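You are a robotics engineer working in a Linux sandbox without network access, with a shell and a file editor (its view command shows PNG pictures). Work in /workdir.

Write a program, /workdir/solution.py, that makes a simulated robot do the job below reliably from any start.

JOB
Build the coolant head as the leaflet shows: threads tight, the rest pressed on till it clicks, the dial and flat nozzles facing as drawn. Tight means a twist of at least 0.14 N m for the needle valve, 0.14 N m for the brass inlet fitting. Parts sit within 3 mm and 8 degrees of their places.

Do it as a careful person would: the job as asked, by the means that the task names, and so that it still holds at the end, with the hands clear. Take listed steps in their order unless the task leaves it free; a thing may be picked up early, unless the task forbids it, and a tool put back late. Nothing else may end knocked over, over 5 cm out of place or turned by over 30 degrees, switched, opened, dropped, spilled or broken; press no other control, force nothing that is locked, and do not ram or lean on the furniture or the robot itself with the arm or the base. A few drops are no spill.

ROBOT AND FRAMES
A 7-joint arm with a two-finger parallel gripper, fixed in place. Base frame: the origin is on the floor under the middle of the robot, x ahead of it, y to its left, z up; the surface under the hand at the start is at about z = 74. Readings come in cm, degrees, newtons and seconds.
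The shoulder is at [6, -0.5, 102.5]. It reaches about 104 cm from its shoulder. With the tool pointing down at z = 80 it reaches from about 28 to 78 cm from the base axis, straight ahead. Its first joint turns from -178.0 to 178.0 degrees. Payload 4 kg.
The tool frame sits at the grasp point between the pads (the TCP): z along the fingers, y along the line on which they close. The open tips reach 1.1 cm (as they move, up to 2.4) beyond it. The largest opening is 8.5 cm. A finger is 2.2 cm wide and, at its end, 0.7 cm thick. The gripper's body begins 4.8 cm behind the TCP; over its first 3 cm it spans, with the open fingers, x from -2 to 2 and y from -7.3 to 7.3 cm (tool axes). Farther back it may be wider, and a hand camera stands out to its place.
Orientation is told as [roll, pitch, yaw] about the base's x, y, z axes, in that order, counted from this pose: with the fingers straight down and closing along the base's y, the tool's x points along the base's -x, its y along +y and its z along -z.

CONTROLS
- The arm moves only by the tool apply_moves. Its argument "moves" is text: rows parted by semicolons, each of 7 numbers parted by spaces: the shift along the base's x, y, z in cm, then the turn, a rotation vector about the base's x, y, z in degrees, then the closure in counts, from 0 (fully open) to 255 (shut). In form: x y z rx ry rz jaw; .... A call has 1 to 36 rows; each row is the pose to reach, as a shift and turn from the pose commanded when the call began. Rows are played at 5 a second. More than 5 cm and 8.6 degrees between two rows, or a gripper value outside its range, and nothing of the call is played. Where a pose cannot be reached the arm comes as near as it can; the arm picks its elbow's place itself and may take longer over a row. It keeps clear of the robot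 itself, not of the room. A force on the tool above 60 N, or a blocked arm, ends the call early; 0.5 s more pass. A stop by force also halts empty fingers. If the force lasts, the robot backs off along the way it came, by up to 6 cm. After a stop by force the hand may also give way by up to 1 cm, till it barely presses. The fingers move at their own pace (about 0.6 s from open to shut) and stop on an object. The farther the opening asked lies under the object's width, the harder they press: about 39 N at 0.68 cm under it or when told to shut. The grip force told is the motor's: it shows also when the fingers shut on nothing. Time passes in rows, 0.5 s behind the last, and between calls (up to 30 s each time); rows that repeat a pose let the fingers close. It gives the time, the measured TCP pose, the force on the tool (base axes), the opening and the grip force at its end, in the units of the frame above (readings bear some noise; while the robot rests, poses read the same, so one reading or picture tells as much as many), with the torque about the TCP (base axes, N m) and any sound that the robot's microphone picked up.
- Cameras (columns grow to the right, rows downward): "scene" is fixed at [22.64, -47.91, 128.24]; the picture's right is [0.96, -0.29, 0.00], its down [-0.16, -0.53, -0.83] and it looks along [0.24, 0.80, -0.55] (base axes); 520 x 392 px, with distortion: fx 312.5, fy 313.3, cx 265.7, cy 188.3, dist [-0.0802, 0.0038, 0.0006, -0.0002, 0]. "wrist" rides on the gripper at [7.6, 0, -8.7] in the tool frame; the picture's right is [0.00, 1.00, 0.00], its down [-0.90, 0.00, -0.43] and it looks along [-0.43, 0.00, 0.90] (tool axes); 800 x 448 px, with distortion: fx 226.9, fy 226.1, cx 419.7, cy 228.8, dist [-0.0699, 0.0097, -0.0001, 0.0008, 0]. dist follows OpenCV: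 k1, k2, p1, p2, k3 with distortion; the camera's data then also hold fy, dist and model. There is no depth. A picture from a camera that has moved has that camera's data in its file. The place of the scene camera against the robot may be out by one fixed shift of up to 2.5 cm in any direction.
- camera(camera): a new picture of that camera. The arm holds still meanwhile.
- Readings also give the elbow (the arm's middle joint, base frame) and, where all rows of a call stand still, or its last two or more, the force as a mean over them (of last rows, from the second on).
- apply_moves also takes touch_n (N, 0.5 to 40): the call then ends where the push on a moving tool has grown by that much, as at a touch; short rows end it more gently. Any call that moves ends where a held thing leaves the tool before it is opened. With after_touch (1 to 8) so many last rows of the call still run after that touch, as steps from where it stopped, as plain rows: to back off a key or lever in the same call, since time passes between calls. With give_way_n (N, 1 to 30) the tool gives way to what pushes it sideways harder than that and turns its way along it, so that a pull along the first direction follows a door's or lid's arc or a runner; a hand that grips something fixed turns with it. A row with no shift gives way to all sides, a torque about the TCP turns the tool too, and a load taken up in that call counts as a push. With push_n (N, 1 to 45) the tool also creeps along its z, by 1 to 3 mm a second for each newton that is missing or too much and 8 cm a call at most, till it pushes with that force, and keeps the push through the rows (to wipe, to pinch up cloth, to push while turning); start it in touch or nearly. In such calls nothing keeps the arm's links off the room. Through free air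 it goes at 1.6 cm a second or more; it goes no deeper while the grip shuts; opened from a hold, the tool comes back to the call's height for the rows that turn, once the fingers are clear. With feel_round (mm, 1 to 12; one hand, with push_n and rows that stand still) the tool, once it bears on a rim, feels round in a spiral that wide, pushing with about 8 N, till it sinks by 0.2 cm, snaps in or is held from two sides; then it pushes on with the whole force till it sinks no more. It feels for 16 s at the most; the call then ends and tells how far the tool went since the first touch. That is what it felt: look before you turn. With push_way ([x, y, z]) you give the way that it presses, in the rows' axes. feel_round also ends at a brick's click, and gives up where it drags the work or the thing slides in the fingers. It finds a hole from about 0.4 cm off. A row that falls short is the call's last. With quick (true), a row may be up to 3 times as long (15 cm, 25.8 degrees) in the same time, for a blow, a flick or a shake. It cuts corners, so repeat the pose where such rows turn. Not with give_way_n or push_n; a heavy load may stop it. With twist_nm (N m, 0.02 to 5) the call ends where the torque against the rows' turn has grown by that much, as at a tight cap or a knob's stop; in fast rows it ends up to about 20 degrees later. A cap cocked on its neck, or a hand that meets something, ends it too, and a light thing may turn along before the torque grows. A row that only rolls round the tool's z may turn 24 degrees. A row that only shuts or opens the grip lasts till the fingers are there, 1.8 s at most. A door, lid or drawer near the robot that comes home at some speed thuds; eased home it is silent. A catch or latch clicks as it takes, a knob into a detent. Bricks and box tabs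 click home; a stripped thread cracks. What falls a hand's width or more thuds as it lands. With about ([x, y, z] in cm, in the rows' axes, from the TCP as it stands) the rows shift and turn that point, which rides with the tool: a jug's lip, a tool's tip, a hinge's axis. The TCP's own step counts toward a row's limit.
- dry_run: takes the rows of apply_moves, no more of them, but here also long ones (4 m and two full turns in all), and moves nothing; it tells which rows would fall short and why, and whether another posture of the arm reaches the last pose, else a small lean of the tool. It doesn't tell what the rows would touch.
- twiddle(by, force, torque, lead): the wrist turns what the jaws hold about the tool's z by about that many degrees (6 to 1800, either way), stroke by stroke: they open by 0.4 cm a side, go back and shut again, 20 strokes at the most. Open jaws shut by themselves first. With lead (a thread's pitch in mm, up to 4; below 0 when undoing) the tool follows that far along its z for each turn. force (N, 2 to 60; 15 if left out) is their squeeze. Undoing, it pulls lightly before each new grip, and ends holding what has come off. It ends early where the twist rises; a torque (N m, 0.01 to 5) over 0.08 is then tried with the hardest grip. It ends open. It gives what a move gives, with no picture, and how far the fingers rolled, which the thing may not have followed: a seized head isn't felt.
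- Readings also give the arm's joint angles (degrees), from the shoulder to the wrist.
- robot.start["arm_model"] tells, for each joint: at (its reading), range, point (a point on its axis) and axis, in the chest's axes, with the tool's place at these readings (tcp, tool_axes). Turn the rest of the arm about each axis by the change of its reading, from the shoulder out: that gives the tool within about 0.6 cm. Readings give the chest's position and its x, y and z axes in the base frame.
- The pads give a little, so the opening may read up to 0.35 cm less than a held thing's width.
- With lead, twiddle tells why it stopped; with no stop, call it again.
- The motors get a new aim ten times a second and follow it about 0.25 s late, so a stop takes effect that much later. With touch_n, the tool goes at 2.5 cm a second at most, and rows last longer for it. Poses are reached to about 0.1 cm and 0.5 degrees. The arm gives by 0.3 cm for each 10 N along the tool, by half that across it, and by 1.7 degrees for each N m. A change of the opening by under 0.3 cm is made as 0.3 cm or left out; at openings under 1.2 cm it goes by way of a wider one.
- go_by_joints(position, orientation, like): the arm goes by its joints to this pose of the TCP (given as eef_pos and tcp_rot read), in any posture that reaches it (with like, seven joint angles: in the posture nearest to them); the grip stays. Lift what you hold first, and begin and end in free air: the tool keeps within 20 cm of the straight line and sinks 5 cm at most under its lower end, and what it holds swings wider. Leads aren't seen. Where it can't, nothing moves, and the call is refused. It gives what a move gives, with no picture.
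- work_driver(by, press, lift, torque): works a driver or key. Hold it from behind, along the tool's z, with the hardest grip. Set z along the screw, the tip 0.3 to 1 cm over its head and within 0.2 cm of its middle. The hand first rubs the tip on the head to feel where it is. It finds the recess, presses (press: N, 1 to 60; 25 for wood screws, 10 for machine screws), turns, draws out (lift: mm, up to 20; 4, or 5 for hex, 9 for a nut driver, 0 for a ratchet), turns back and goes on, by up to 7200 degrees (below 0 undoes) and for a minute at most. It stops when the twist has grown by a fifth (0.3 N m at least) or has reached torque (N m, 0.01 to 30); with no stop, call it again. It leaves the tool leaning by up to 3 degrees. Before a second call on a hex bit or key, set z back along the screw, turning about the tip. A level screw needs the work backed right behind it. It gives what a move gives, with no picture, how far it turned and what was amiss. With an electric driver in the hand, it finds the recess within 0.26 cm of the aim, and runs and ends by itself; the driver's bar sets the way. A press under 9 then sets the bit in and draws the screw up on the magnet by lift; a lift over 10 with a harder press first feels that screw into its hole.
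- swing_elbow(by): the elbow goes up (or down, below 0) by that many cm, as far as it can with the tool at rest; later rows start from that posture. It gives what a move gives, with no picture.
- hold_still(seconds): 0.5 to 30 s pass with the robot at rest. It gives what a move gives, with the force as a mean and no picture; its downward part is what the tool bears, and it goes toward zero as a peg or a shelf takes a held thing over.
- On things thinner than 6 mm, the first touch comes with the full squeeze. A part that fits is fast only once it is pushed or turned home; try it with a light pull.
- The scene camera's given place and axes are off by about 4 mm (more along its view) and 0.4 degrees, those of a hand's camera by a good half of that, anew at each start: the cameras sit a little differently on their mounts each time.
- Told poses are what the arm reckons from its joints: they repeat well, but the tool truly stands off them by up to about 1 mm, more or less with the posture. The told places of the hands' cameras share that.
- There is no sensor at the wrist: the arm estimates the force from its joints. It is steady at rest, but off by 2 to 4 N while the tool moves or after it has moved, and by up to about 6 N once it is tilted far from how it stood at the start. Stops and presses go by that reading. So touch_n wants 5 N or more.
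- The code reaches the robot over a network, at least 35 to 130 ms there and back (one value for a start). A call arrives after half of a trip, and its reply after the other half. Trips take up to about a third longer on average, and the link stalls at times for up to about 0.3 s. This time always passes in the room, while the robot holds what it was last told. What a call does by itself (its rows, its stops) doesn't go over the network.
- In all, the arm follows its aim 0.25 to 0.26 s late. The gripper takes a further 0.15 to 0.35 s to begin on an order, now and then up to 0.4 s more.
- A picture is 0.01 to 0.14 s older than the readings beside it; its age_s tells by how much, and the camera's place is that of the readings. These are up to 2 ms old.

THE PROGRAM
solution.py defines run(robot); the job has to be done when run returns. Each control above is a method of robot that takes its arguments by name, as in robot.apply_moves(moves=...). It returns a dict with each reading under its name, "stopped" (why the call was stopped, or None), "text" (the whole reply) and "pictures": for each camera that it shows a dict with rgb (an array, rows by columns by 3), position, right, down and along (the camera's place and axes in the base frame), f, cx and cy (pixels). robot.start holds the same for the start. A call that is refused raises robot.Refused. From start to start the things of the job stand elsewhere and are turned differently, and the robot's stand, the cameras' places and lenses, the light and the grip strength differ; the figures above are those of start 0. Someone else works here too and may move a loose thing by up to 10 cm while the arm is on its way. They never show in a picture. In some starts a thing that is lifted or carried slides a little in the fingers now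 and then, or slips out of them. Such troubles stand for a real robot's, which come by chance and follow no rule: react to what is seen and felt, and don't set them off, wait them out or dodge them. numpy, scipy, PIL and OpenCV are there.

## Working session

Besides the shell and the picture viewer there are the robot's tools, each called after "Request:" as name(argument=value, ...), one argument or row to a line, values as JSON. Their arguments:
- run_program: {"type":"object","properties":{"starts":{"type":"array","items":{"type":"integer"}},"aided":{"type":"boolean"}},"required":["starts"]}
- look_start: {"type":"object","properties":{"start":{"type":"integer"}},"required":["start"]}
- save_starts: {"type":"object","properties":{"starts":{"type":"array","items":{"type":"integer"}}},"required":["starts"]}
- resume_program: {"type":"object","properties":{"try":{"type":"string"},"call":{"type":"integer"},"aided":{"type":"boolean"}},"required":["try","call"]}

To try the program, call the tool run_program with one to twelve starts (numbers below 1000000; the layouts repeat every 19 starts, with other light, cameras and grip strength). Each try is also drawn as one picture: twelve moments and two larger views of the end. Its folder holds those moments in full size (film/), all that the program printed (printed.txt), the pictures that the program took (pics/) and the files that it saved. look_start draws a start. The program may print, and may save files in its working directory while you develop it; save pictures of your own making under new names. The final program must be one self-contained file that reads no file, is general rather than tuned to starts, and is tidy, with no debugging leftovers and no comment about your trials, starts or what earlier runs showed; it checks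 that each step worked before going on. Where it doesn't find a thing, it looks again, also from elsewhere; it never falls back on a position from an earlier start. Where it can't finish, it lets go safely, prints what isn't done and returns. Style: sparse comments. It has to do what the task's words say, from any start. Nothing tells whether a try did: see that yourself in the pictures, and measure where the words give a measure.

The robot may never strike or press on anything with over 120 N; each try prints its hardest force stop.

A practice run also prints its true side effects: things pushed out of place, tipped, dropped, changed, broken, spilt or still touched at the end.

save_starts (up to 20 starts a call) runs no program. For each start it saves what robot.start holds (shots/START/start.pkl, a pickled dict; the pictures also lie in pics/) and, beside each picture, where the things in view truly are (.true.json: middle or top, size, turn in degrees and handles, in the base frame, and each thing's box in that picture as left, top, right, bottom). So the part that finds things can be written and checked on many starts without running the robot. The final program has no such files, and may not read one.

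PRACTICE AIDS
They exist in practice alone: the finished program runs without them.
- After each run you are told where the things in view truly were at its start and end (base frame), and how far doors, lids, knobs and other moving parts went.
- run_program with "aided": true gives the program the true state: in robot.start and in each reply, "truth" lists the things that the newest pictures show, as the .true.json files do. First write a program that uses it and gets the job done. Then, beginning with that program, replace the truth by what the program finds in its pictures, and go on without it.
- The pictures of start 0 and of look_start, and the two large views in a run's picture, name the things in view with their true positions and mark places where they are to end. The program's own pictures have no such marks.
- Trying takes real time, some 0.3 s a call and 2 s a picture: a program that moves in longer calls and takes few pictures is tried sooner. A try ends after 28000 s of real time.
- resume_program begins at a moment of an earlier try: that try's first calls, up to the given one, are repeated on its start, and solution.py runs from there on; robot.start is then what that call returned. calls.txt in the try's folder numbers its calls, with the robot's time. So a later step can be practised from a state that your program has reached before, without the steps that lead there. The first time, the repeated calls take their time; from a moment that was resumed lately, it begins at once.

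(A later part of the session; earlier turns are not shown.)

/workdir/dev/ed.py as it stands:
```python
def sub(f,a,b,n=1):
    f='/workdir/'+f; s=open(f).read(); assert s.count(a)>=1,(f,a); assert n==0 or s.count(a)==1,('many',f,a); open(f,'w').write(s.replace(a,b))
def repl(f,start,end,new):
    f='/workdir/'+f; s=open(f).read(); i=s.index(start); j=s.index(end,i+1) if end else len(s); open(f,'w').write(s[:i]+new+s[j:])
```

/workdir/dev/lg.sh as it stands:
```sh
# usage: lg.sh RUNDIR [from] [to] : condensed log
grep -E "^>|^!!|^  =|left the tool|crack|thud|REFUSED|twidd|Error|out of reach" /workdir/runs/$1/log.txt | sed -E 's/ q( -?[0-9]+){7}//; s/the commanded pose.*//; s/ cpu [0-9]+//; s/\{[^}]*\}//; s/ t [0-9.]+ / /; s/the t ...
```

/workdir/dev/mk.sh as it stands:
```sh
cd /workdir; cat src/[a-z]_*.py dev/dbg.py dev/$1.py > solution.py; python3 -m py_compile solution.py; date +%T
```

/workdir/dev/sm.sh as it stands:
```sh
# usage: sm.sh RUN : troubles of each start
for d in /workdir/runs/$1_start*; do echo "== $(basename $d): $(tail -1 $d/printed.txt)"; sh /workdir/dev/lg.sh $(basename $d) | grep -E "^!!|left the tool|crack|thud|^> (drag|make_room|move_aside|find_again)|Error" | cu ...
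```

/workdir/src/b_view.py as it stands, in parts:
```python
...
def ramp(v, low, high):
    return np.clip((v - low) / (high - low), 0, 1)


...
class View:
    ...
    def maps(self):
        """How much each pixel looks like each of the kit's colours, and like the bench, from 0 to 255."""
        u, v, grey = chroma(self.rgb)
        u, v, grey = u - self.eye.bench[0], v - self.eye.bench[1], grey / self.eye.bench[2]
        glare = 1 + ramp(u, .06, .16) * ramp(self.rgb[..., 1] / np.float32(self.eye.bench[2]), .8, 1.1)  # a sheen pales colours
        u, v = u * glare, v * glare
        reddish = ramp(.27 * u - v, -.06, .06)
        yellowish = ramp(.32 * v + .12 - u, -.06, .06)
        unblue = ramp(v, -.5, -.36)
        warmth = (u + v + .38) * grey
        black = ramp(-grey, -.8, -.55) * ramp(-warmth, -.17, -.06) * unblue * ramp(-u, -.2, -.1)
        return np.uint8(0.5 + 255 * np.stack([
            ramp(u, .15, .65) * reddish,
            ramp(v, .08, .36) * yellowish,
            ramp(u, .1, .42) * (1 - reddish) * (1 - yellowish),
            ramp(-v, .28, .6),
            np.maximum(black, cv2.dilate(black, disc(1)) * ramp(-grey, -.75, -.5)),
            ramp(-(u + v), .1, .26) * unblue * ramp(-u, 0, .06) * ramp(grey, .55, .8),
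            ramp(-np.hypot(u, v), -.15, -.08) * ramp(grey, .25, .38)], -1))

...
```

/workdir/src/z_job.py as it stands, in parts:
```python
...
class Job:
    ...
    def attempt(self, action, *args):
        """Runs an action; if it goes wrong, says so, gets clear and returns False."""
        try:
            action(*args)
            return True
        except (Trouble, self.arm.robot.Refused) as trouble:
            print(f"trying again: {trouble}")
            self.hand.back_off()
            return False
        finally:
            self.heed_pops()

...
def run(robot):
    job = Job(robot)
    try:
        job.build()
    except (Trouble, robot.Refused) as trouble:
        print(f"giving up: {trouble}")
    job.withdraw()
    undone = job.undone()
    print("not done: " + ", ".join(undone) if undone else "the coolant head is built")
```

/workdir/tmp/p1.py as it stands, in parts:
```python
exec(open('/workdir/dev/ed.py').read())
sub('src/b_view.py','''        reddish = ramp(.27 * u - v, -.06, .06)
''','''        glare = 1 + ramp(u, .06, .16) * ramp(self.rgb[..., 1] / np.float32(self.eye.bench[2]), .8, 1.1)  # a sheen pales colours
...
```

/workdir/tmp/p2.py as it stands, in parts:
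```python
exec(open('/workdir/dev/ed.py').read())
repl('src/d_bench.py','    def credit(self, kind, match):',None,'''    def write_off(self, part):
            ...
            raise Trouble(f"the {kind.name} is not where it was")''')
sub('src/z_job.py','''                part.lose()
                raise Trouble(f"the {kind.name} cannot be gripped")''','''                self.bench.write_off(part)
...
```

View /workdir/tmp/a.png

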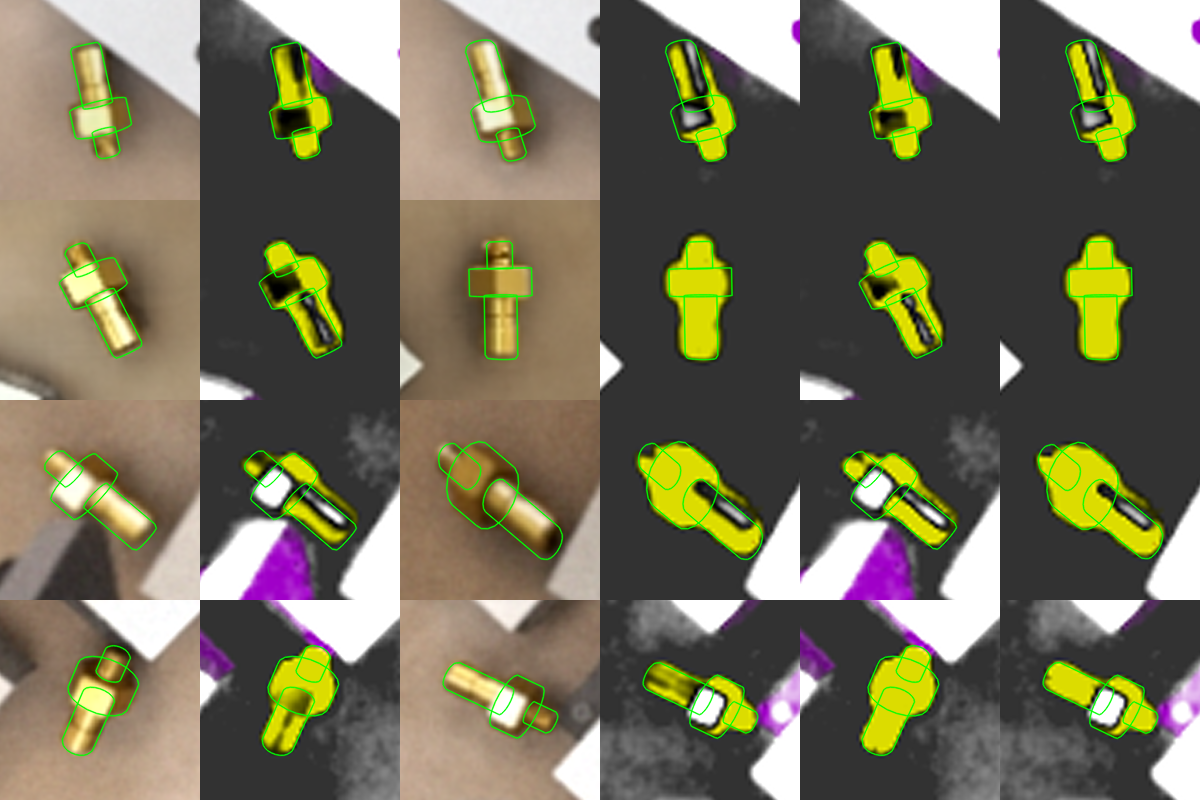

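```bash
cd /workdir; python3 - <<'E'
exec(open('/workdir/dev/ed.py').read())
sub('src/b_view.py','''        glare = 1 + ramp(u, .06, .16) * ramp(self.rgb[..., 1] / np.float32(self.eye.bench[2]), .8, 1.1)  # a sheen pales colours
        u, v = u * glare, v * glare
''','''        sheen = ramp(np.maximum(u, v), .06, .16) * ramp(self.rgb[..., 1] / np.float32(self.eye.bench[2]), .8, 1.1)
        u, v = u * (1 + sheen), v * (1 + sheen)
''')
E
sh dev/mk.sh j1; python3 -c "import ast;ast.parse(open('/workdir/solution.py').read())"
```

```text
04:14:41
```

Request:
run_program(
  starts=[110,111,112,113,114,115,116,117],
)

```text
start 110: the program ran to its end; ended at 1706 s after 719 calls; force stops 0; side effects: none; picture: runs/047_start110/film.png
truly, at the start (base frame, cm): needle valve middle [54.1, 57.9, 75.1], turned 64.0 degrees; needle valve middle [69.2, 32.8, 75.1], turned 85.0 degrees; needle valve middle [49.7, 34.0, 75.3], turned -96.0 degrees; needle valve middle [63.5, 46.5, 75.1], turned 124.0 degrees; brass inlet fitting middle [41.4, 35.7, 75.2], turned -138.0 degrees; black stopper middle [33.7, 36.7, 75.0], turned 60.0 degrees; pressure gauge middle [64.4, 28.1, 75.1], turned -4.0 degrees; stub coolant hose middle [57.3, -1.4, 75.0], turned -102.0 degrees; short coolant hose middle [62.0, -5.2, 79.6], turned -90.0 degrees; medium coolant hose middle [62.0, -19.6, 81.1], turned -90.0 degrees; long coolant hose middle [62.0, -10.0, 82.5], turned -90.0 degrees; needle nozzle middle [60.3, 19.2, 74.7], turned -42.0 degrees; round nozzle middle [71.6, -19.8, 74.9], turned -46.0 degrees; flat nozzle middle [43.7, -22.2, 74.8], turned 142.0 degrees; fan nozzle middle [44.3, -11.0, 74.8], turned -32.0 degrees; valve block middle [55.0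, 43.4, 75.2], turned -91.0 degrees
truly, at the end (base frame, cm): needle valve middle [49.2, 23.1, 78.3], turned 179.0 degrees; needle valve middle [49.2, 17.7, 78.3], turned -115.0 degrees; needle valve middle [49.2, 6.9, 78.3], turned 166.0 degrees; needle valve middle [49.2, 12.3, 78.3], turned -129.0 degrees; brass inlet fitting middle [51.5, 28.5, 78.8], turned 151.0 degrees; black stopper middle [49.2, 1.5, 77.4], turned -88.0 degrees; pressure gauge middle [53.8, 1.5, 79.4], turned -90.0 degrees; stub coolant hose middle [53.8, 23.1, 79.2], turned 159.0 degrees; short coolant hose middle [53.8, 17.7, 80.7], turned 0.0 degrees; medium coolant hose middle [53.8, 12.3, 82.1], turned 178.0 degrees; long coolant hose middle [53.8, 6.9, 83.6], turned 104.0 degrees; needle nozzle middle [53.8, 23.1, 84.3], turned 128.0 degrees; round nozzle middle [53.8, 17.7, 86.3], turned -152.0 degrees; flat nozzle middle [53.8, 12.3, 89.4], turned 90.0 degrees; fan nozzle middle [53.9, 6.9, 92.3], turned 90.0 degrees; hose block middle [62.0, -10.0, 75.2], turned -90.0 degrees
the coolant head is built

start 111: the program ran to its end; ended at 1732 s after 719 calls; force stops 0; side effects: none; picture: runs/047_start111/film.png
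truly, at the start (base frame, cm): needle valve middle [79.5, -20.9, 75.1], turned -12.0 degrees; needle valve middle [67.1, -24.2, 75.1], turned -137.0 degrees; needle valve middle [62.4, -37.3, 75.1], turned 115.0 degrees; needle valve middle [52.7, -18.5, 75.1], turned -179.0 degrees; brass inlet fitting middle [69.0, 1.9, 75.2], turned 4.0 degrees; black stopper middle [46.1, -18.9, 75.0], turned 55.0 degrees; pressure gauge middle [30.2, -35.3, 75.1], turned 17.0 degrees; stub coolant hose middle [21.8, -66.3, 75.0], turned -61.0 degrees; short coolant hose middle [43.7, -51.0, 79.6], turned -135.0 degrees; medium coolant hose middle [33.5, -61.2, 81.1], turned -135.0 degrees; long coolant hose middle [40.3, -54.4, 82.5], turned -135.0 degrees; needle nozzle middle [31.6, -51.1, 74.7], turned 162.0 degrees; round nozzle middle [57.6, -43.8, 74.9], turned -125.0 degrees; flat nozzle middle [39.9, -27.2, 74.8], turned -116.0 degrees; fan nozzle middle [23.1, -27.0, 74.8], turned 71.0 degrees; hose block middle [40.3, -54.4, 75.2], turned -135.0 degrees
truly, at the end (base frame, cm): needle valve middle [54.7, -22.0, 78.3], turned 139.0 degrees; needle valve middle [47.0, -29.6, 78.3], turned 170.0 degrees; needle valve middle [50.8, -25.8, 78.3], turned -169.0 degrees; needle valve middle [43.2, -33.4, 78.3], turned -154.0 degrees; brass inlet fitting middle [60.1, -19.8, 78.8], turned 165.0 degrees; black stopper middle [39.4, -37.3, 77.4], turned 176.0 degrees; pressure gauge middle [42.6, -40.5, 79.4], turned -135.0 degrees; stub coolant hose middle [57.9, -25.2, 79.2], turned 104.0 degrees; short coolant hose middle [54.1, -29.1, 80.7], turned -15.0 degrees; medium coolant hose middle [50.3, -32.9, 82.1], turned -166.0 degrees; long coolant hose middle [46.5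, -36.7, 83.6], turned 0.0 degrees; needle nozzle middle [57.9, -25.2, 84.3], turned 135.0 degrees; round nozzle middle [54.1, -29.0, 86.3], turned 111.0 degrees; flat nozzle middle [50.3, -32.9, 89.4], turned 45.0 degrees; fan nozzle middle [46.4, -36.7, 92.3], turned 45.0 degrees; hose block middle [40.3, -54.4, 75.2], turned -135.0 degrees
the coolant head is built

start 112: the program ran to its end; ended at 1790 s after 734 calls; force stops 0; side effects: none; picture: runs/047_start112/film.png
truly, at the start (base frame, cm): needle valve middle [66.9, 36.0, 75.1], turned -169.0 degrees; needle valve middle [61.8, 66.3, 75.1], turned 108.0 degrees; needle valve middle [67.3, 27.7, 75.1], turned 86.0 degrees; needle valve middle [65.2, 44.6, 75.1], turned 141.0 degrees; brass inlet fitting middle [44.4, 60.4, 75.2], turned -54.0 degrees; black stopper middle [60.9, 32.8, 75.0], turned 11.0 degrees; pressure gauge middle [77.6, 6.3, 75.1], turned -8.0 degrees; stub coolant hose middle [66.5, 18.2, 75.0], turned -17.0 degrees; short coolant hose middle [61.5, 11.2, 79.6], turned -83.0 degrees; medium coolant hose middle [63.2, -3.1, 81.1], turned -83.0 degrees; long coolant hose middle [62.0, 6.4, 82.5], turned -83.0 degrees; needle nozzle middle [42.9, 9.5, 74.7], turned -171.0 degrees; round nozzle middle [44.6, 2.6, 74.9], turned 139.0 degrees; flat nozzle middle [45.0, -6.2, 74.8], turned 33.0 degrees; fan nozzle middle [51.0, -17.4, 74.8], turned 147.0 degrees; hose block middle [62.0, 6.4, 75.2], turned -83.0 degrees
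truly, at the end (base frame, cm): needle valve middle [49.2, 22.3, 78.3], turned -123.0 degrees; needle valve middle [49.2, 33.1, 78.3], turned -110.0 degrees; needle valve middle [49.2, 16.9, 78.3], turned -130.0 degrees; needle valve middle [49.2, 27.7, 78.3], turned -132.0 degrees; brass inlet fitting middle [51.5, 38.5, 78.8], turned -135.0 degrees; black stopper middle [49.2, 11.5, 77.4], turned -76.0 degrees; pressure gauge middle [53.8, 11.5, 79.4], turned -90.0 degrees; stub coolant hose middle [53.8, 33.1, 79.2], turned -131.0 degrees; short coolant hose middle [53.8, 27.7, 80.7], turned 22.0 degrees; medium coolant hose middle [53.8, 22.3, 82.1], turned -164.0 degrees; long coolant hose middle [53.8, 16.9, 83.6], turned 112.0 degrees; needle nozzle middle [53.8, 33.1, 84.3], turned -166.0 degrees; round nozzle middle [53.8, 27.7, 86.3], turned 174.0 degrees; flat nozzle middle [53.8, 22.3, 89.4], turned 90.0 degrees; fan nozzle middle [53.8, 16.9, 92.3], turned 90.0 degrees; hose block middle [62.0, 6.4, 75.2], turned -83.0 degrees
the coolant head is built

start 113: the program ran to its end; ended at 1662 s after 685 calls; force stops 0; side effects: none; picture: runs/047_start113/film.png
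truly, at the start (base frame, cm): needle valve middle [44.8, 49.5, 75.1], turned 22.0 degrees; needle valve middle [61.9, 40.9, 75.1], turned -142.0 degrees; needle valve middle [60.1, 20.6, 75.1], turned -51.0 degrees; needle valve middle [46.0, 67.2, 75.1], turned 162.0 degrees; brass inlet fitting middle [65.5, 31.7, 75.2], turned 25.0 degrees; black stopper middle [60.3, 36.6, 75.0], turned -151.0 degrees; pressure gauge middle [67.4, 27.1, 75.1], turned 0.0 degrees; stub coolant hose middle [48.2, -19.2, 75.0], turned 153.0 degrees; short coolant hose middle [60.6, 0.6, 79.6], turned -88.0 degrees; medium coolant hose middle [61.1, -13.8, 81.1], turned -88.0 degrees; long coolant hose middle [60.7, -4.2, 82.5], turned -88.0 degrees; needle nozzle middle [50.4, -4.2, 74.7], turned -59.0 degrees; round nozzle middle [70.5, -14.4, 74.9], turned -119.0 degrees; flat nozzle middle [66.9, 14.0, 74.8], turned -46.0 degrees; fan nozzle middle [45.4, 7.6, 74.8], turned 10.0 degrees
truly, at the end (base frame, cm): needle valve middle [49.2, 33.1, 78.3], turned -135.0 degrees; needle valve middle [49.2, 16.9, 78.3], turned -129.0 degrees; needle valve middle [49.2, 27.7, 78.3], turned -94.0 degrees; needle valve middle [49.2, 22.3, 78.3], turned -131.0 degrees; brass inlet fitting middle [51.5, 38.5, 78.8], turned -134.0 degrees; black stopper middle [49.2, 11.5, 77.4], turned -37.0 degrees; pressure gauge middle [53.8, 11.5, 79.4], turned -90.0 degrees; stub coolant hose middle [53.8, 33.1, 79.2], turned -57.0 degrees; short coolant hose middle [53.8, 27.7, 80.7], turned 16.0 degrees; medium coolant hose middle [53.8, 22.3, 82.1], turned 122.0 degrees; long coolant hose middle [53.8, 16.9, 83.6], turned -73.0 degrees; needle nozzle middle [53.7, 33.1, 84.3], turned -166.0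 degrees; round nozzle middle [53.8, 27.7, 86.3], turned -171.0 degrees; flat nozzle middle [53.8, 22.3, 89.4], turned 90.0 degrees; fan nozzle middle [53.8, 16.9, 92.3], turned 90.0 degrees; hose block middle [60.7, -4.2, 75.2], turned -88.0 degrees
the coolant head is built

start 114: the program ran to its end; ended at 1633 s after 632 calls; force stops 0; side effects: none; picture: runs/047_start114/film.png
truly, at the start (base frame, cm): needle valve middle [46.4, 34.4, 75.1], turned -153.0 degrees; needle valve middle [49.1, 22.6, 75.1], turned -143.0 degrees; needle valve middle [67.4, 28.3, 75.1], turned -86.0 degrees; needle valve middle [67.1, 20.2, 75.1], turned 118.0 degrees; brass inlet fitting middle [69.7, 36.9, 75.2], turned -151.0 degrees; black stopper middle [65.8, 13.6, 75.0], turned 24.0 degrees; pressure gauge middle [43.0, 16.0, 75.1], turned 87.0 degrees; stub coolant hose middle [53.4, -13.3, 75.0], turned -111.0 degrees; short coolant hose middle [68.3, -1.6, 79.6], turned -90.0 degrees; medium coolant hose middle [68.4, -16.0, 81.1], turned -90.0 degrees; long coolant hose middle [68.4, -6.4, 82.5], turned -90.0 degrees; needle nozzle middle [62.0, -25.1, 74.7], turned 77.0 degrees; round nozzle middle [45.1, 1.6, 74.9], turned -97.0 degrees; flat nozzle middle [42.3, -8.6, 74.8], turned -61.0 degrees; fan nozzle middle [68.9, -23.3, 74.8], turned -7.0 degrees; valve block middle [61.0, 49.5, 75.2], turned -90.0 degrees
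truly, at the end (base frame, cm): needle valve middle [54.2, 28.1, 78.3], turned -169.0 degrees; needle valve middle [54.2, 11.9, 78.3], turned -105.0 degrees; needle valve middle [54.2, 22.7, 78.3], turned -147.0 degrees; needle valve middle [54.2, 17.3, 78.3], turned -136.0 degrees; brass inlet fitting middle [56.5, 33.5, 78.8], turned -134.0 degrees; black stopper middle [54.2, 6.5, 77.4], turned -90.0 degrees; pressure gauge middle [58.8, 6.5, 79.4], turned -90.0 degrees; stub coolant hose middle [58.8, 28.1, 79.2], turned -164.0 degrees; short coolant hose middle [58.8, 22.7, 80.7], turned 19.0 degrees; medium coolant hose middle [58.8, 17.3, 82.1], turned -75.0 degrees; long coolant hose middle [58.8, 11.9, 83.6], turned 106.0 degrees; needle nozzle middle [58.8, 28.1, 84.3], turned 171.0 degrees; round nozzle middle [58.8, 22.7, 86.3], turned 174.0 degrees; flat nozzle middle [58.8, 17.3, 89.4], turned 91.0 degrees; fan nozzle middle [58.8, 11.9, 92.3], turned 90.0 degrees; hose block middle [68.4, -6.4, 75.2], turned -90.0 degrees
the coolant head is built

start 115: the program ran to its end; ended at 1800 s after 768 calls; force stops 0; side effects: none; picture: runs/047_start115/film.png
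truly, at the start (base frame, cm): needle valve middle [46.8, 39.8, 75.1], turned -103.0 degrees; needle valve middle [64.4, 63.3, 75.1], turned 110.0 degrees; needle valve middle [45.9, 59.7, 75.1], turned 160.0 degrees; needle valve middle [69.0, 31.7, 75.1], turned -84.0 degrees; brass inlet fitting middle [58.1, 59.7, 75.2], turned 166.0 degrees; black stopper middle [39.7, 31.8, 75.0], turned -163.0 degrees; pressure gauge middle [63.1, 33.4, 75.1], turned -53.0 degrees; stub coolant hose middle [66.8, 11.1, 75.0], turned -20.0 degrees; short coolant hose middle [60.8, -1.0, 79.6], turned -97.0 degrees; medium coolant hose middle [58.9, -15.3, 81.1], turned -97.0 degrees; long coolant hose middle [60.1, -5.8, 82.5], turned -97.0 degrees; needle nozzle middle [69.8, 1.7, 74.7], turned -39.0 degrees; round nozzle middle [44.3, -29.2, 74.9], turned -25.0 degrees; flat nozzle middle [58.2, 25.3, 74.8], turned 29.0 degrees; fan nozzle middle [58.4, -27.9, 74.8], turned 47.0 degrees; hose block middle [60.1, -5.8, 75.2], turned -97.0 degrees
truly, at the end (base frame, cm): needle valve middle [49.2, 28.1, 78.3], turned -128.0 degrees; needle valve middle [49.2, 22.7, 78.3], turned -107.0 degrees; needle valve middle [49.2, 17.3, 78.3], turned -92.0 degrees; needle valve middle [49.2, 11.9, 78.3], turned -117.0 degrees; brass inlet fitting middle [51.5, 33.5, 78.8], turned -149.0 degrees; black stopper middle [49.2, 6.5, 77.4], turned -124.0 degrees; pressure gauge middle [53.8, 6.5, 79.4], turned -89.0 degrees; stub coolant hose middle [53.8, 28.1, 79.2], turned 7.0 degrees; short coolant hose middle [53.8, 22.7, 80.7], turned 8.0 degrees; medium coolant hose middle [53.8, 17.3, 82.1], turned -84.0 degrees; long coolant hose middle [53.8, 11.9, 83.6], turned 96.0 degrees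; needle nozzle middle [53.8, 28.1, 84.3], turned 149.0 degrees; round nozzle middle [53.8, 22.7, 86.3], turned 164.0 degrees; flat nozzle middle [53.8, 17.3, 89.4], turned 90.0 degrees; fan nozzle middle [53.8, 11.9, 92.3], turned 90.0 degrees; hose block middle [60.2, -5.8, 75.2], turned -97.0 degrees
trying again: the pressure gauge did not go into its seat
the coolant head is built

start 116: the program ran to its end; ended at 1934 s after 800 calls; force stops 0; side effects: none; picture: runs/047_start116/film.png
truly, at the start (base frame, cm): needle valve middle [73.8, 14.8, 75.1], turned -78.0 degrees; needle valve middle [61.0, 19.1, 75.3], turned 103.0 degrees; needle valve middle [52.3, 39.9, 75.1], turned 71.0 degrees; needle valve middle [69.0, 39.8, 75.1], turned 135.0 degrees; brass inlet fitting middle [69.2, 33.6, 75.2], turned 71.0 degrees; black stopper middle [69.8, 4.4, 75.0], turned -89.0 degrees; pressure gauge middle [74.8, -32.5, 75.1], turned -79.0 degrees; stub coolant hose middle [71.8, -22.1, 75.0], turned 70.0 degrees; short coolant hose middle [65.3, -15.7, 79.6], turned -97.0 degrees; medium coolant hose middle [63.6, -30.0, 81.1], turned -97.0 degrees; long coolant hose middle [64.7, -20.5, 82.5], turned -97.0 degrees; needle nozzle middle [52.4, -43.0, 74.7], turned -142.0 degrees; round nozzle middle [41.9, -15.0, 74.9], turned 91.0 degrees; flat nozzle middle [64.5, 0.0, 74.8], turned 139.0 degrees; fan nozzle middle [42.2, -36.2, 74.8], turned 103.0 degrees; hose block middle [64.7, -20.5, 75.2], turned -97.0 degrees
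truly, at the end (base frame, cm): needle valve middle [54.2, 2.7, 78.3], turned -107.0 degrees; needle valve middle [54.2, -8.1, 78.3], turned 126.0 degrees; needle valve middle [54.2, 8.1, 78.3], turned -135.0 degrees; needle valve middle [54.2, -2.7, 78.3], turned -6.0 degrees; brass inlet fitting middle [56.5, 13.5, 78.8], turned -135.0 degrees; black stopper middle [54.2, -13.5, 77.4], turned -171.0 degrees; pressure gauge middle [58.8, -13.5, 79.4], turned -90.0 degrees; stub coolant hose middle [58.8, 8.1, 79.2], turned -109.0 degrees; short coolant hose middle [58.8, 2.7, 80.7], turned -21.0 degrees; medium coolant hose middle [58.8, -2.7, 82.1], turned 173.0 degrees; long coolant hose middle [58.8, -8.1, 83.6], turned -112.0 degrees; needle nozzle middle [58.8, 8.1, 84.3], turned 169.0 degrees; round nozzle middle [58.8, 2.7, 86.3], turned -173.0 degrees; flat nozzle middle [58.8, -2.7, 89.4], turned 90.0 degrees; fan nozzle middle [58.8, -8.1, 92.3], turned 90.0 degrees; hose block middle [64.7, -20.5, 75.2], turned -97.0 degrees
trying again: on the way, the held thing left the tool; the commanded pose is now the measured one
trying again: the fingers missed the inlet fitting
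trying again: the inlet fitting is not where it was
trying again: on the way, the held thing left the tool; the commanded pose is now the measured one
the coolant head is built

start 117: the program ran to its end; ended at 1673 s after 718 calls; force stops 0; side effects: none; picture: runs/047_start117/film.png
truly, at the start (base frame, cm): needle valve middle [67.3, 25.2, 75.1], turned 58.0 degrees; needle valve middle [51.5, 24.4, 75.1], turned 121.0 degrees; needle valve middle [76.0, 6.5, 75.1], turned 63.0 degrees; needle valve middle [52.8, 40.1, 75.1], turned 24.0 degrees; brass inlet fitting middle [76.9, 14.8, 75.2], turned 12.0 degrees; pressure gauge middle [80.0, -11.1, 75.1], turned -148.0 degrees; stub coolant hose middle [63.1, -13.9, 75.0], turned -96.0 degrees; short coolant hose middle [72.0, -10.2, 79.6], turned -90.0 degrees; medium coolant hose middle [72.0, -24.6, 81.1], turned -90.0 degrees; long coolant hose middle [72.0, -15.0, 82.5], turned -90.0 degrees; needle nozzle middle [81.1, -29.0, 74.7], turned 177.0 degrees; round nozzle middle [52.2, -32.1, 74.9], turned -83.0 degrees; flat nozzle middle [51.5, 4.0, 74.8], turned -151.0 degrees; fan nozzle middle [64.2, -32.4, 74.8], turned 115.0 degrees; valve block middle [66.0, 39.5, 75.2], turned -90.0 degrees
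truly, at the end (base frame, cm): needle valve middle [59.2, 1.9, 78.3], turned -145.0 degrees; needle valve middle [59.2, 12.7, 78.3], turned -162.0 degrees; needle valve middle [59.2, 7.3, 78.3], turned -163.0 degrees; needle valve middle [59.2, 18.1, 78.3], turned -151.0 degrees; brass inlet fitting middle [61.5, 23.5, 78.8], turned -149.0 degrees; black stopper middle [59.2, -3.5, 77.4], turned -180.0 degrees; pressure gauge middle [63.8, -3.5, 79.4], turned -89.0 degrees; stub coolant hose middle [63.8, 18.1, 79.2], turned -58.0 degrees; short coolant hose middle [63.8, 12.7, 80.7], turned 0.0 degrees; medium coolant hose middle [63.8, 7.3, 82.1], turned -16.0 degrees; long coolant hose middle [63.8, 1.9, 83.6], turned -91.0 degrees; needle nozzle middle [63.8, 18.1, 84.3], turned 165.0 degrees; round nozzle middle [63.7, 12.7, 86.3], turned -150.0 degrees; flat nozzle middle [63.8, 7.3, 89.4], turned 90.0 degrees; fan nozzle middle [63.8, 1.9, 92.3], turned 91.0 degrees; hose block middle [72.0, -15.0, 75.2], turned -90.0 degrees
the coolant head is built
```

```bash
cd /workdir; sh dev/sm.sh 047; sh dev/lg.sh 047_start115 | grep -v "= route" | grep -n -B16 -A26 "did not go into" | cut -c1-220 | head -80
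```

```text
== 047_start110: the coolant head is built
> move_aside stub hose G(r1.4 c0.0 t0 w6.8 o8.5 sq0);
== 047_start111: the coolant head is built

== 047_start112: the coolant head is built

== 047_start113: the coolant head is built

== 047_start114: the coolant head is built

== 047_start115: the coolant head is built
> drag flat nozzle ;> find_again flat nozzle ;!! insert the pressure gauge did not go into its seat;
== 047_start116: the coolant head is built
2    the held thing left the tool;> find_again valve ;!! take the fingers missed the inlet fitting;!! take the inlet fitting is not where it was;> find_again inlet fitting ;2    the held thing left the tool;> find_again round nozzle ;
== 047_start117: the coolant head is built

49-> fasten inlet fitting
50- = refit 16 inlet fitting like 0.90 sight 0.53 moved [ 0.04 -0. 0. ] turn 0.7 
51- #291 twidd p 51.56 33.59 80.41 gap 4.13 roll: 183.0 strokes: 4 stopped: TIGHT
52-> take stopper G(r0.4 c1.5 t28 w2.0 o4.4 sq1)
53- = refit 17 stopper like 0.98 sight 0.99 moved [ 0.15 -0.04 0. ] turn 0.1 
54- = inhand 18 stopper like 0.90 -> 0.92 (0.92) lat -0.13 ax -0.00 turn 1.2
55- = push 10 feel lat -0.20 rad -0.02 dz -1.52 held Fz 2.1 sunk 1.40
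56- = letgo end [ 0.36 -0.12 -1.4 ]
57-> fasten stopper
58- = refit 19 stopper like 0.93 sight 0.21 moved [0.23 0.03 0. ] turn 0.2 
59- = push 30 lat -0.01 rad -0.14 dz -0.65 CLICK Fz 1.0 
60-> take pressure gauge G(r0.5 c1.6 t28 w4.2 o7.8 sq1)
61- = bright 1.0 0.25
62- = refit 20 pressure gauge like 0.98 sight 1.00 moved [0.15 0.16 0. ] turn 0.9 
63- = inhand 21 pressure gauge like 0.96 -> 0.97 (0.97) lat -0.14 ax 0.05 turn 1.5
64- = push 10 feel lat 1.11 rad 0.03 dz -0.01 Fz 0.0 sunk -0.04
65:!! insert the pressure gauge did not go into its seat
66-> lay_down
67-> take pressure gauge G(r0.0 c1.4 t61 w4.2 o6.6 sq1)
68- = bright -1.0 0.26
69- = refit 22 pressure gauge like 0.97 sight 1.00 moved [-0.1 -0.16 0. ] turn 1.4 
70- = inhand 23 pressure gauge like 0.96 -> 0.98 (0.98) lat 0.14 ax 0.20 turn 1.4
71- = letgo end [ 0.04 -0.01 -1.47]
72- = bright 1 1.00
73- = bright -1 0.14
74-> fasten pressure gauge
75- = refit 24 pressure gauge like 0.96 sight 0.48 moved [ 0.02 -0.07 0. ] turn 0.5 
76- = push 30 lat 0.02 rad -0.02 dz -0.15 CLICK Fz 0.7 
77-> take stub hose G(r0.4 c0.1 t20 w6.8 o8.5 sq0)
78- = refit 25 stub hose like 0.98 sight 1.00 moved [ 0.12 -0.06 0. ] turn 0.5 
79-> lay_down
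80-> take stub hose G(r0.0 c1.2 t51 w2.0 o4.4 sq1)
81- = refit 26 stub hose like 0.98 sight 1.00 moved [-1.1 -0.78 -0.01] turn 19.9 
82- = inhand 27 stub hose like 0.95 -> 0.96 (0.96) lat -0.08 ax -0.02 turn 0.2
83- = push 30 lat -0.05 rad -0.07 dz -0.38 CLICK Fz 0.6 sunk 1.83
84- = letgo end [ 0.1 0.2 -1.83]
85-> take short hose G(r0.0 c0.1 t15 w2.0 o4.4 sq1)
86- = refit 28 short hose like 0.95 sight 0.99 moved [ 0.02 -0.34 0. ] turn 0.5 
87- = inhand 29 short hose like 0.94 -> 0.96 (0.96) lat 0.10 ax -0.27 turn 0.3
88- = push 30 lat -0.01 rad -0.03 dz -0.28 CLICK Fz 2.2 sunk 1.89
89- = letgo end [ 0.07 -0.03 -1.89]
90-> take medium hose G(r0.0 c0.1 t0 w2.0 o4.4 sq1)
91- = refit 30 medium hose like 0.96 sight 1.00 moved [ 0.03 -0.32 0. ] turn 1.6 
```

```bash
cd /workdir; sh dev/lg.sh 047_start116 | grep -v "= route" | grep -n -B10 -A22 "fingers missed" | cut -c1-200 | head -70
```

```text
38-> take valve G(r0.0 c1.2 t51 w2.6 o5.0 sq1)
39- = leans 0.905 0.965
40- = refit 11 valve like 0.97 sight 1.00 moved [ 0.16 -0.1 -0. ] turn 1.8 
41- = inhand 12 valve like 0.91 -> 0.92 (0.93) lat -0.05 ax -0.06 turn 0.7
42- = letgo end [ 0.03 0.01 -0.65]
43-> fasten valve
44- = refit 13 valve like 0.97 sight 0.65 moved [ 0.06 -0.03 0. ] turn 4.3 
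45- #241 twidd p 54.2 -8.14 81.21 gap 3.84 roll: 143.0 strokes: 3 stopped: TIGHT
46-> take inlet fitting G(r0.5 c0.0 t0 w5.2 o7.6 sq0)
47- = refit 14 inlet fitting like 0.97 sight 1.00 moved [0.23 0.09 0. ] turn 0.2 
48:!! take the fingers missed the inlet fitting
49-> take inlet fitting G(r0.6 c0.0 t0 w5.2 o7.6 sq0)
50- = leans 0.000 0.000 0.000 0.000 0.000
51- = refit 15 inlet fitting like 0.00 sight 0.73 moved [-1.85 5.37 0. ] turn 17.1 
52-!! take the inlet fitting is not where it was
53-> find_again inlet fitting 
54-> take inlet fitting G(r0.1 c0.1 t20 w5.2 o7.6 sq0)
55- = refit 16 inlet fitting like 0.98 sight 1.00 moved [ 0.05 -0.02 0. ] turn 1.4 
56-> lay_down
57-> take inlet fitting G(r0.0 c1.1 t51 w1.4 o3.8 sq1)
58- = leans 0.887 0.887 0.733 0.778 0.717
59- = refit 17 inlet fitting like 0.89 sight 1.00 moved [ 0.69 -0.02 0. ] turn 19.9 
60- = inhand 18 inlet fitting like 0.89 -> 0.94 (0.94) lat -0.22 ax -0.10 turn 1.7
61- = letgo end [-0.01 -0.06 -0.58]
62-> fasten inlet fitting
63- = refit 19 inlet fitting like 0.92 sight 0.54 moved [-0.03 -0.03 0. ] turn 1.8 
64- #334 twidd p 56.5 13.51 80.46 gap 3.64 roll: 143.0 strokes: 3 stopped: TIGHT
65-> take stopper G(r0.0 c1.2 t51 w2.0 o4.4 sq1)
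66- = refit 20 stopper like 0.98 sight 0.99 moved [-0.03 -0.03 0. ] turn 0.5 
67- = inhand 21 stopper like 0.94 -> 0.95 (0.96) lat -0.11 ax 0.01 turn 1.7
68- = letgo end [-0.02 0.01 -0.98]
69-> fasten stopper
70- = refit 22 stopper like 0.90 sight 0.21 moved [ 0.39 -0.14 0. ] turn 0.2 
```

```bash
cd /workdir; python3 - <<'E'
exec(open('/workdir/dev/ed.py').read())
sub('src/z_job.py','''    except (Trouble, robot.Refused) as trouble:
        print(f"giving up: {trouble}")''','''    except Exception as trouble:
        print(f"giving up: {trouble}")''')
sub('src/z_job.py','except (Trouble, self.arm.robot.Refused) as trouble:','except (Trouble, ValueError, self.arm.robot.Refused) as trouble:')
E
cat src/[a-z]_*.py > solution.py; python3 - <<'E'
import ast,re,collections
s=open('/workdir/solution.py').read(); t=ast.parse(s)
words=collections.Counter(re.findall(r'[A-Za-z_]\w*',s))
loads=collections.Counter([n.id for n in ast.walk(t) if isinstance(n,ast.Name) and isinstance(n.ctx,ast.Load)]+[n.attr for n in ast.walk(t) if isinstance(n,ast.Attribute) and isinstance(n.ctx,ast.Load)])
defs=[n.name for n in ast.walk(t) if isinstance(n,(ast.FunctionDef,ast.ClassDef))]+[n.id for n in ast.walk(t) if isinstance(n,ast.Name) and isinstance(n.ctx,ast.Store)]+[n.attr for n in ast.walk(t) if isinstance(n,ast.Attribute) and isinstance(n.ctx,ast.Store)]+[a.asname or a.name for n in ast.walk(t) if isinstance(n,(ast.Import,ast.ImportFrom)) for a in n.names]
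print('unused',sorted({d for d in defs if not loads[d]}))
for f in ast.walk(t):
    if isinstance(f,ast.FunctionDef):
        L={n.id for n in ast.walk(f) if isinstance(n,ast.Name) and isinstance(n.ctx,ast.Load)}
        u=[a.arg for a in f.args.args if a.arg not in L and a.arg!='self']+[n.id for n in ast.walk(f) if isinstance(n,ast.Name) and isinstance(n.ctx,ast.Store) and n.id not in L and n.id!='_']
        if u: print(f.name,u)
print(len(s.splitlines()),'lines; longest',sorted(map(len,s.splitlines()))[-8:]); print([l for l in s.splitlines() if '#' in l and not l.startswith('# ---')]); print(re.findall(r'.*(?:open\(|truth|pickle|import time).*',s))
E
python3 -m pyflakes solution.py 2>&1 | head; md5sum solution.py
```

```text
unused ['_', '__add__', '__call__', '__init__', '__mul__', '__sub__', 'run']
1989 lines; longest [138, 138, 139, 139, 140, 141, 141, 142]
['PIVOTING = (STOPPER, HOSES[0])  # these tip over between the pads when they are dragged on a rim']
[]
python3.13: No module named pyflakes
b73e1ccccf8930321c67b1a7055e0291  solution.py
```

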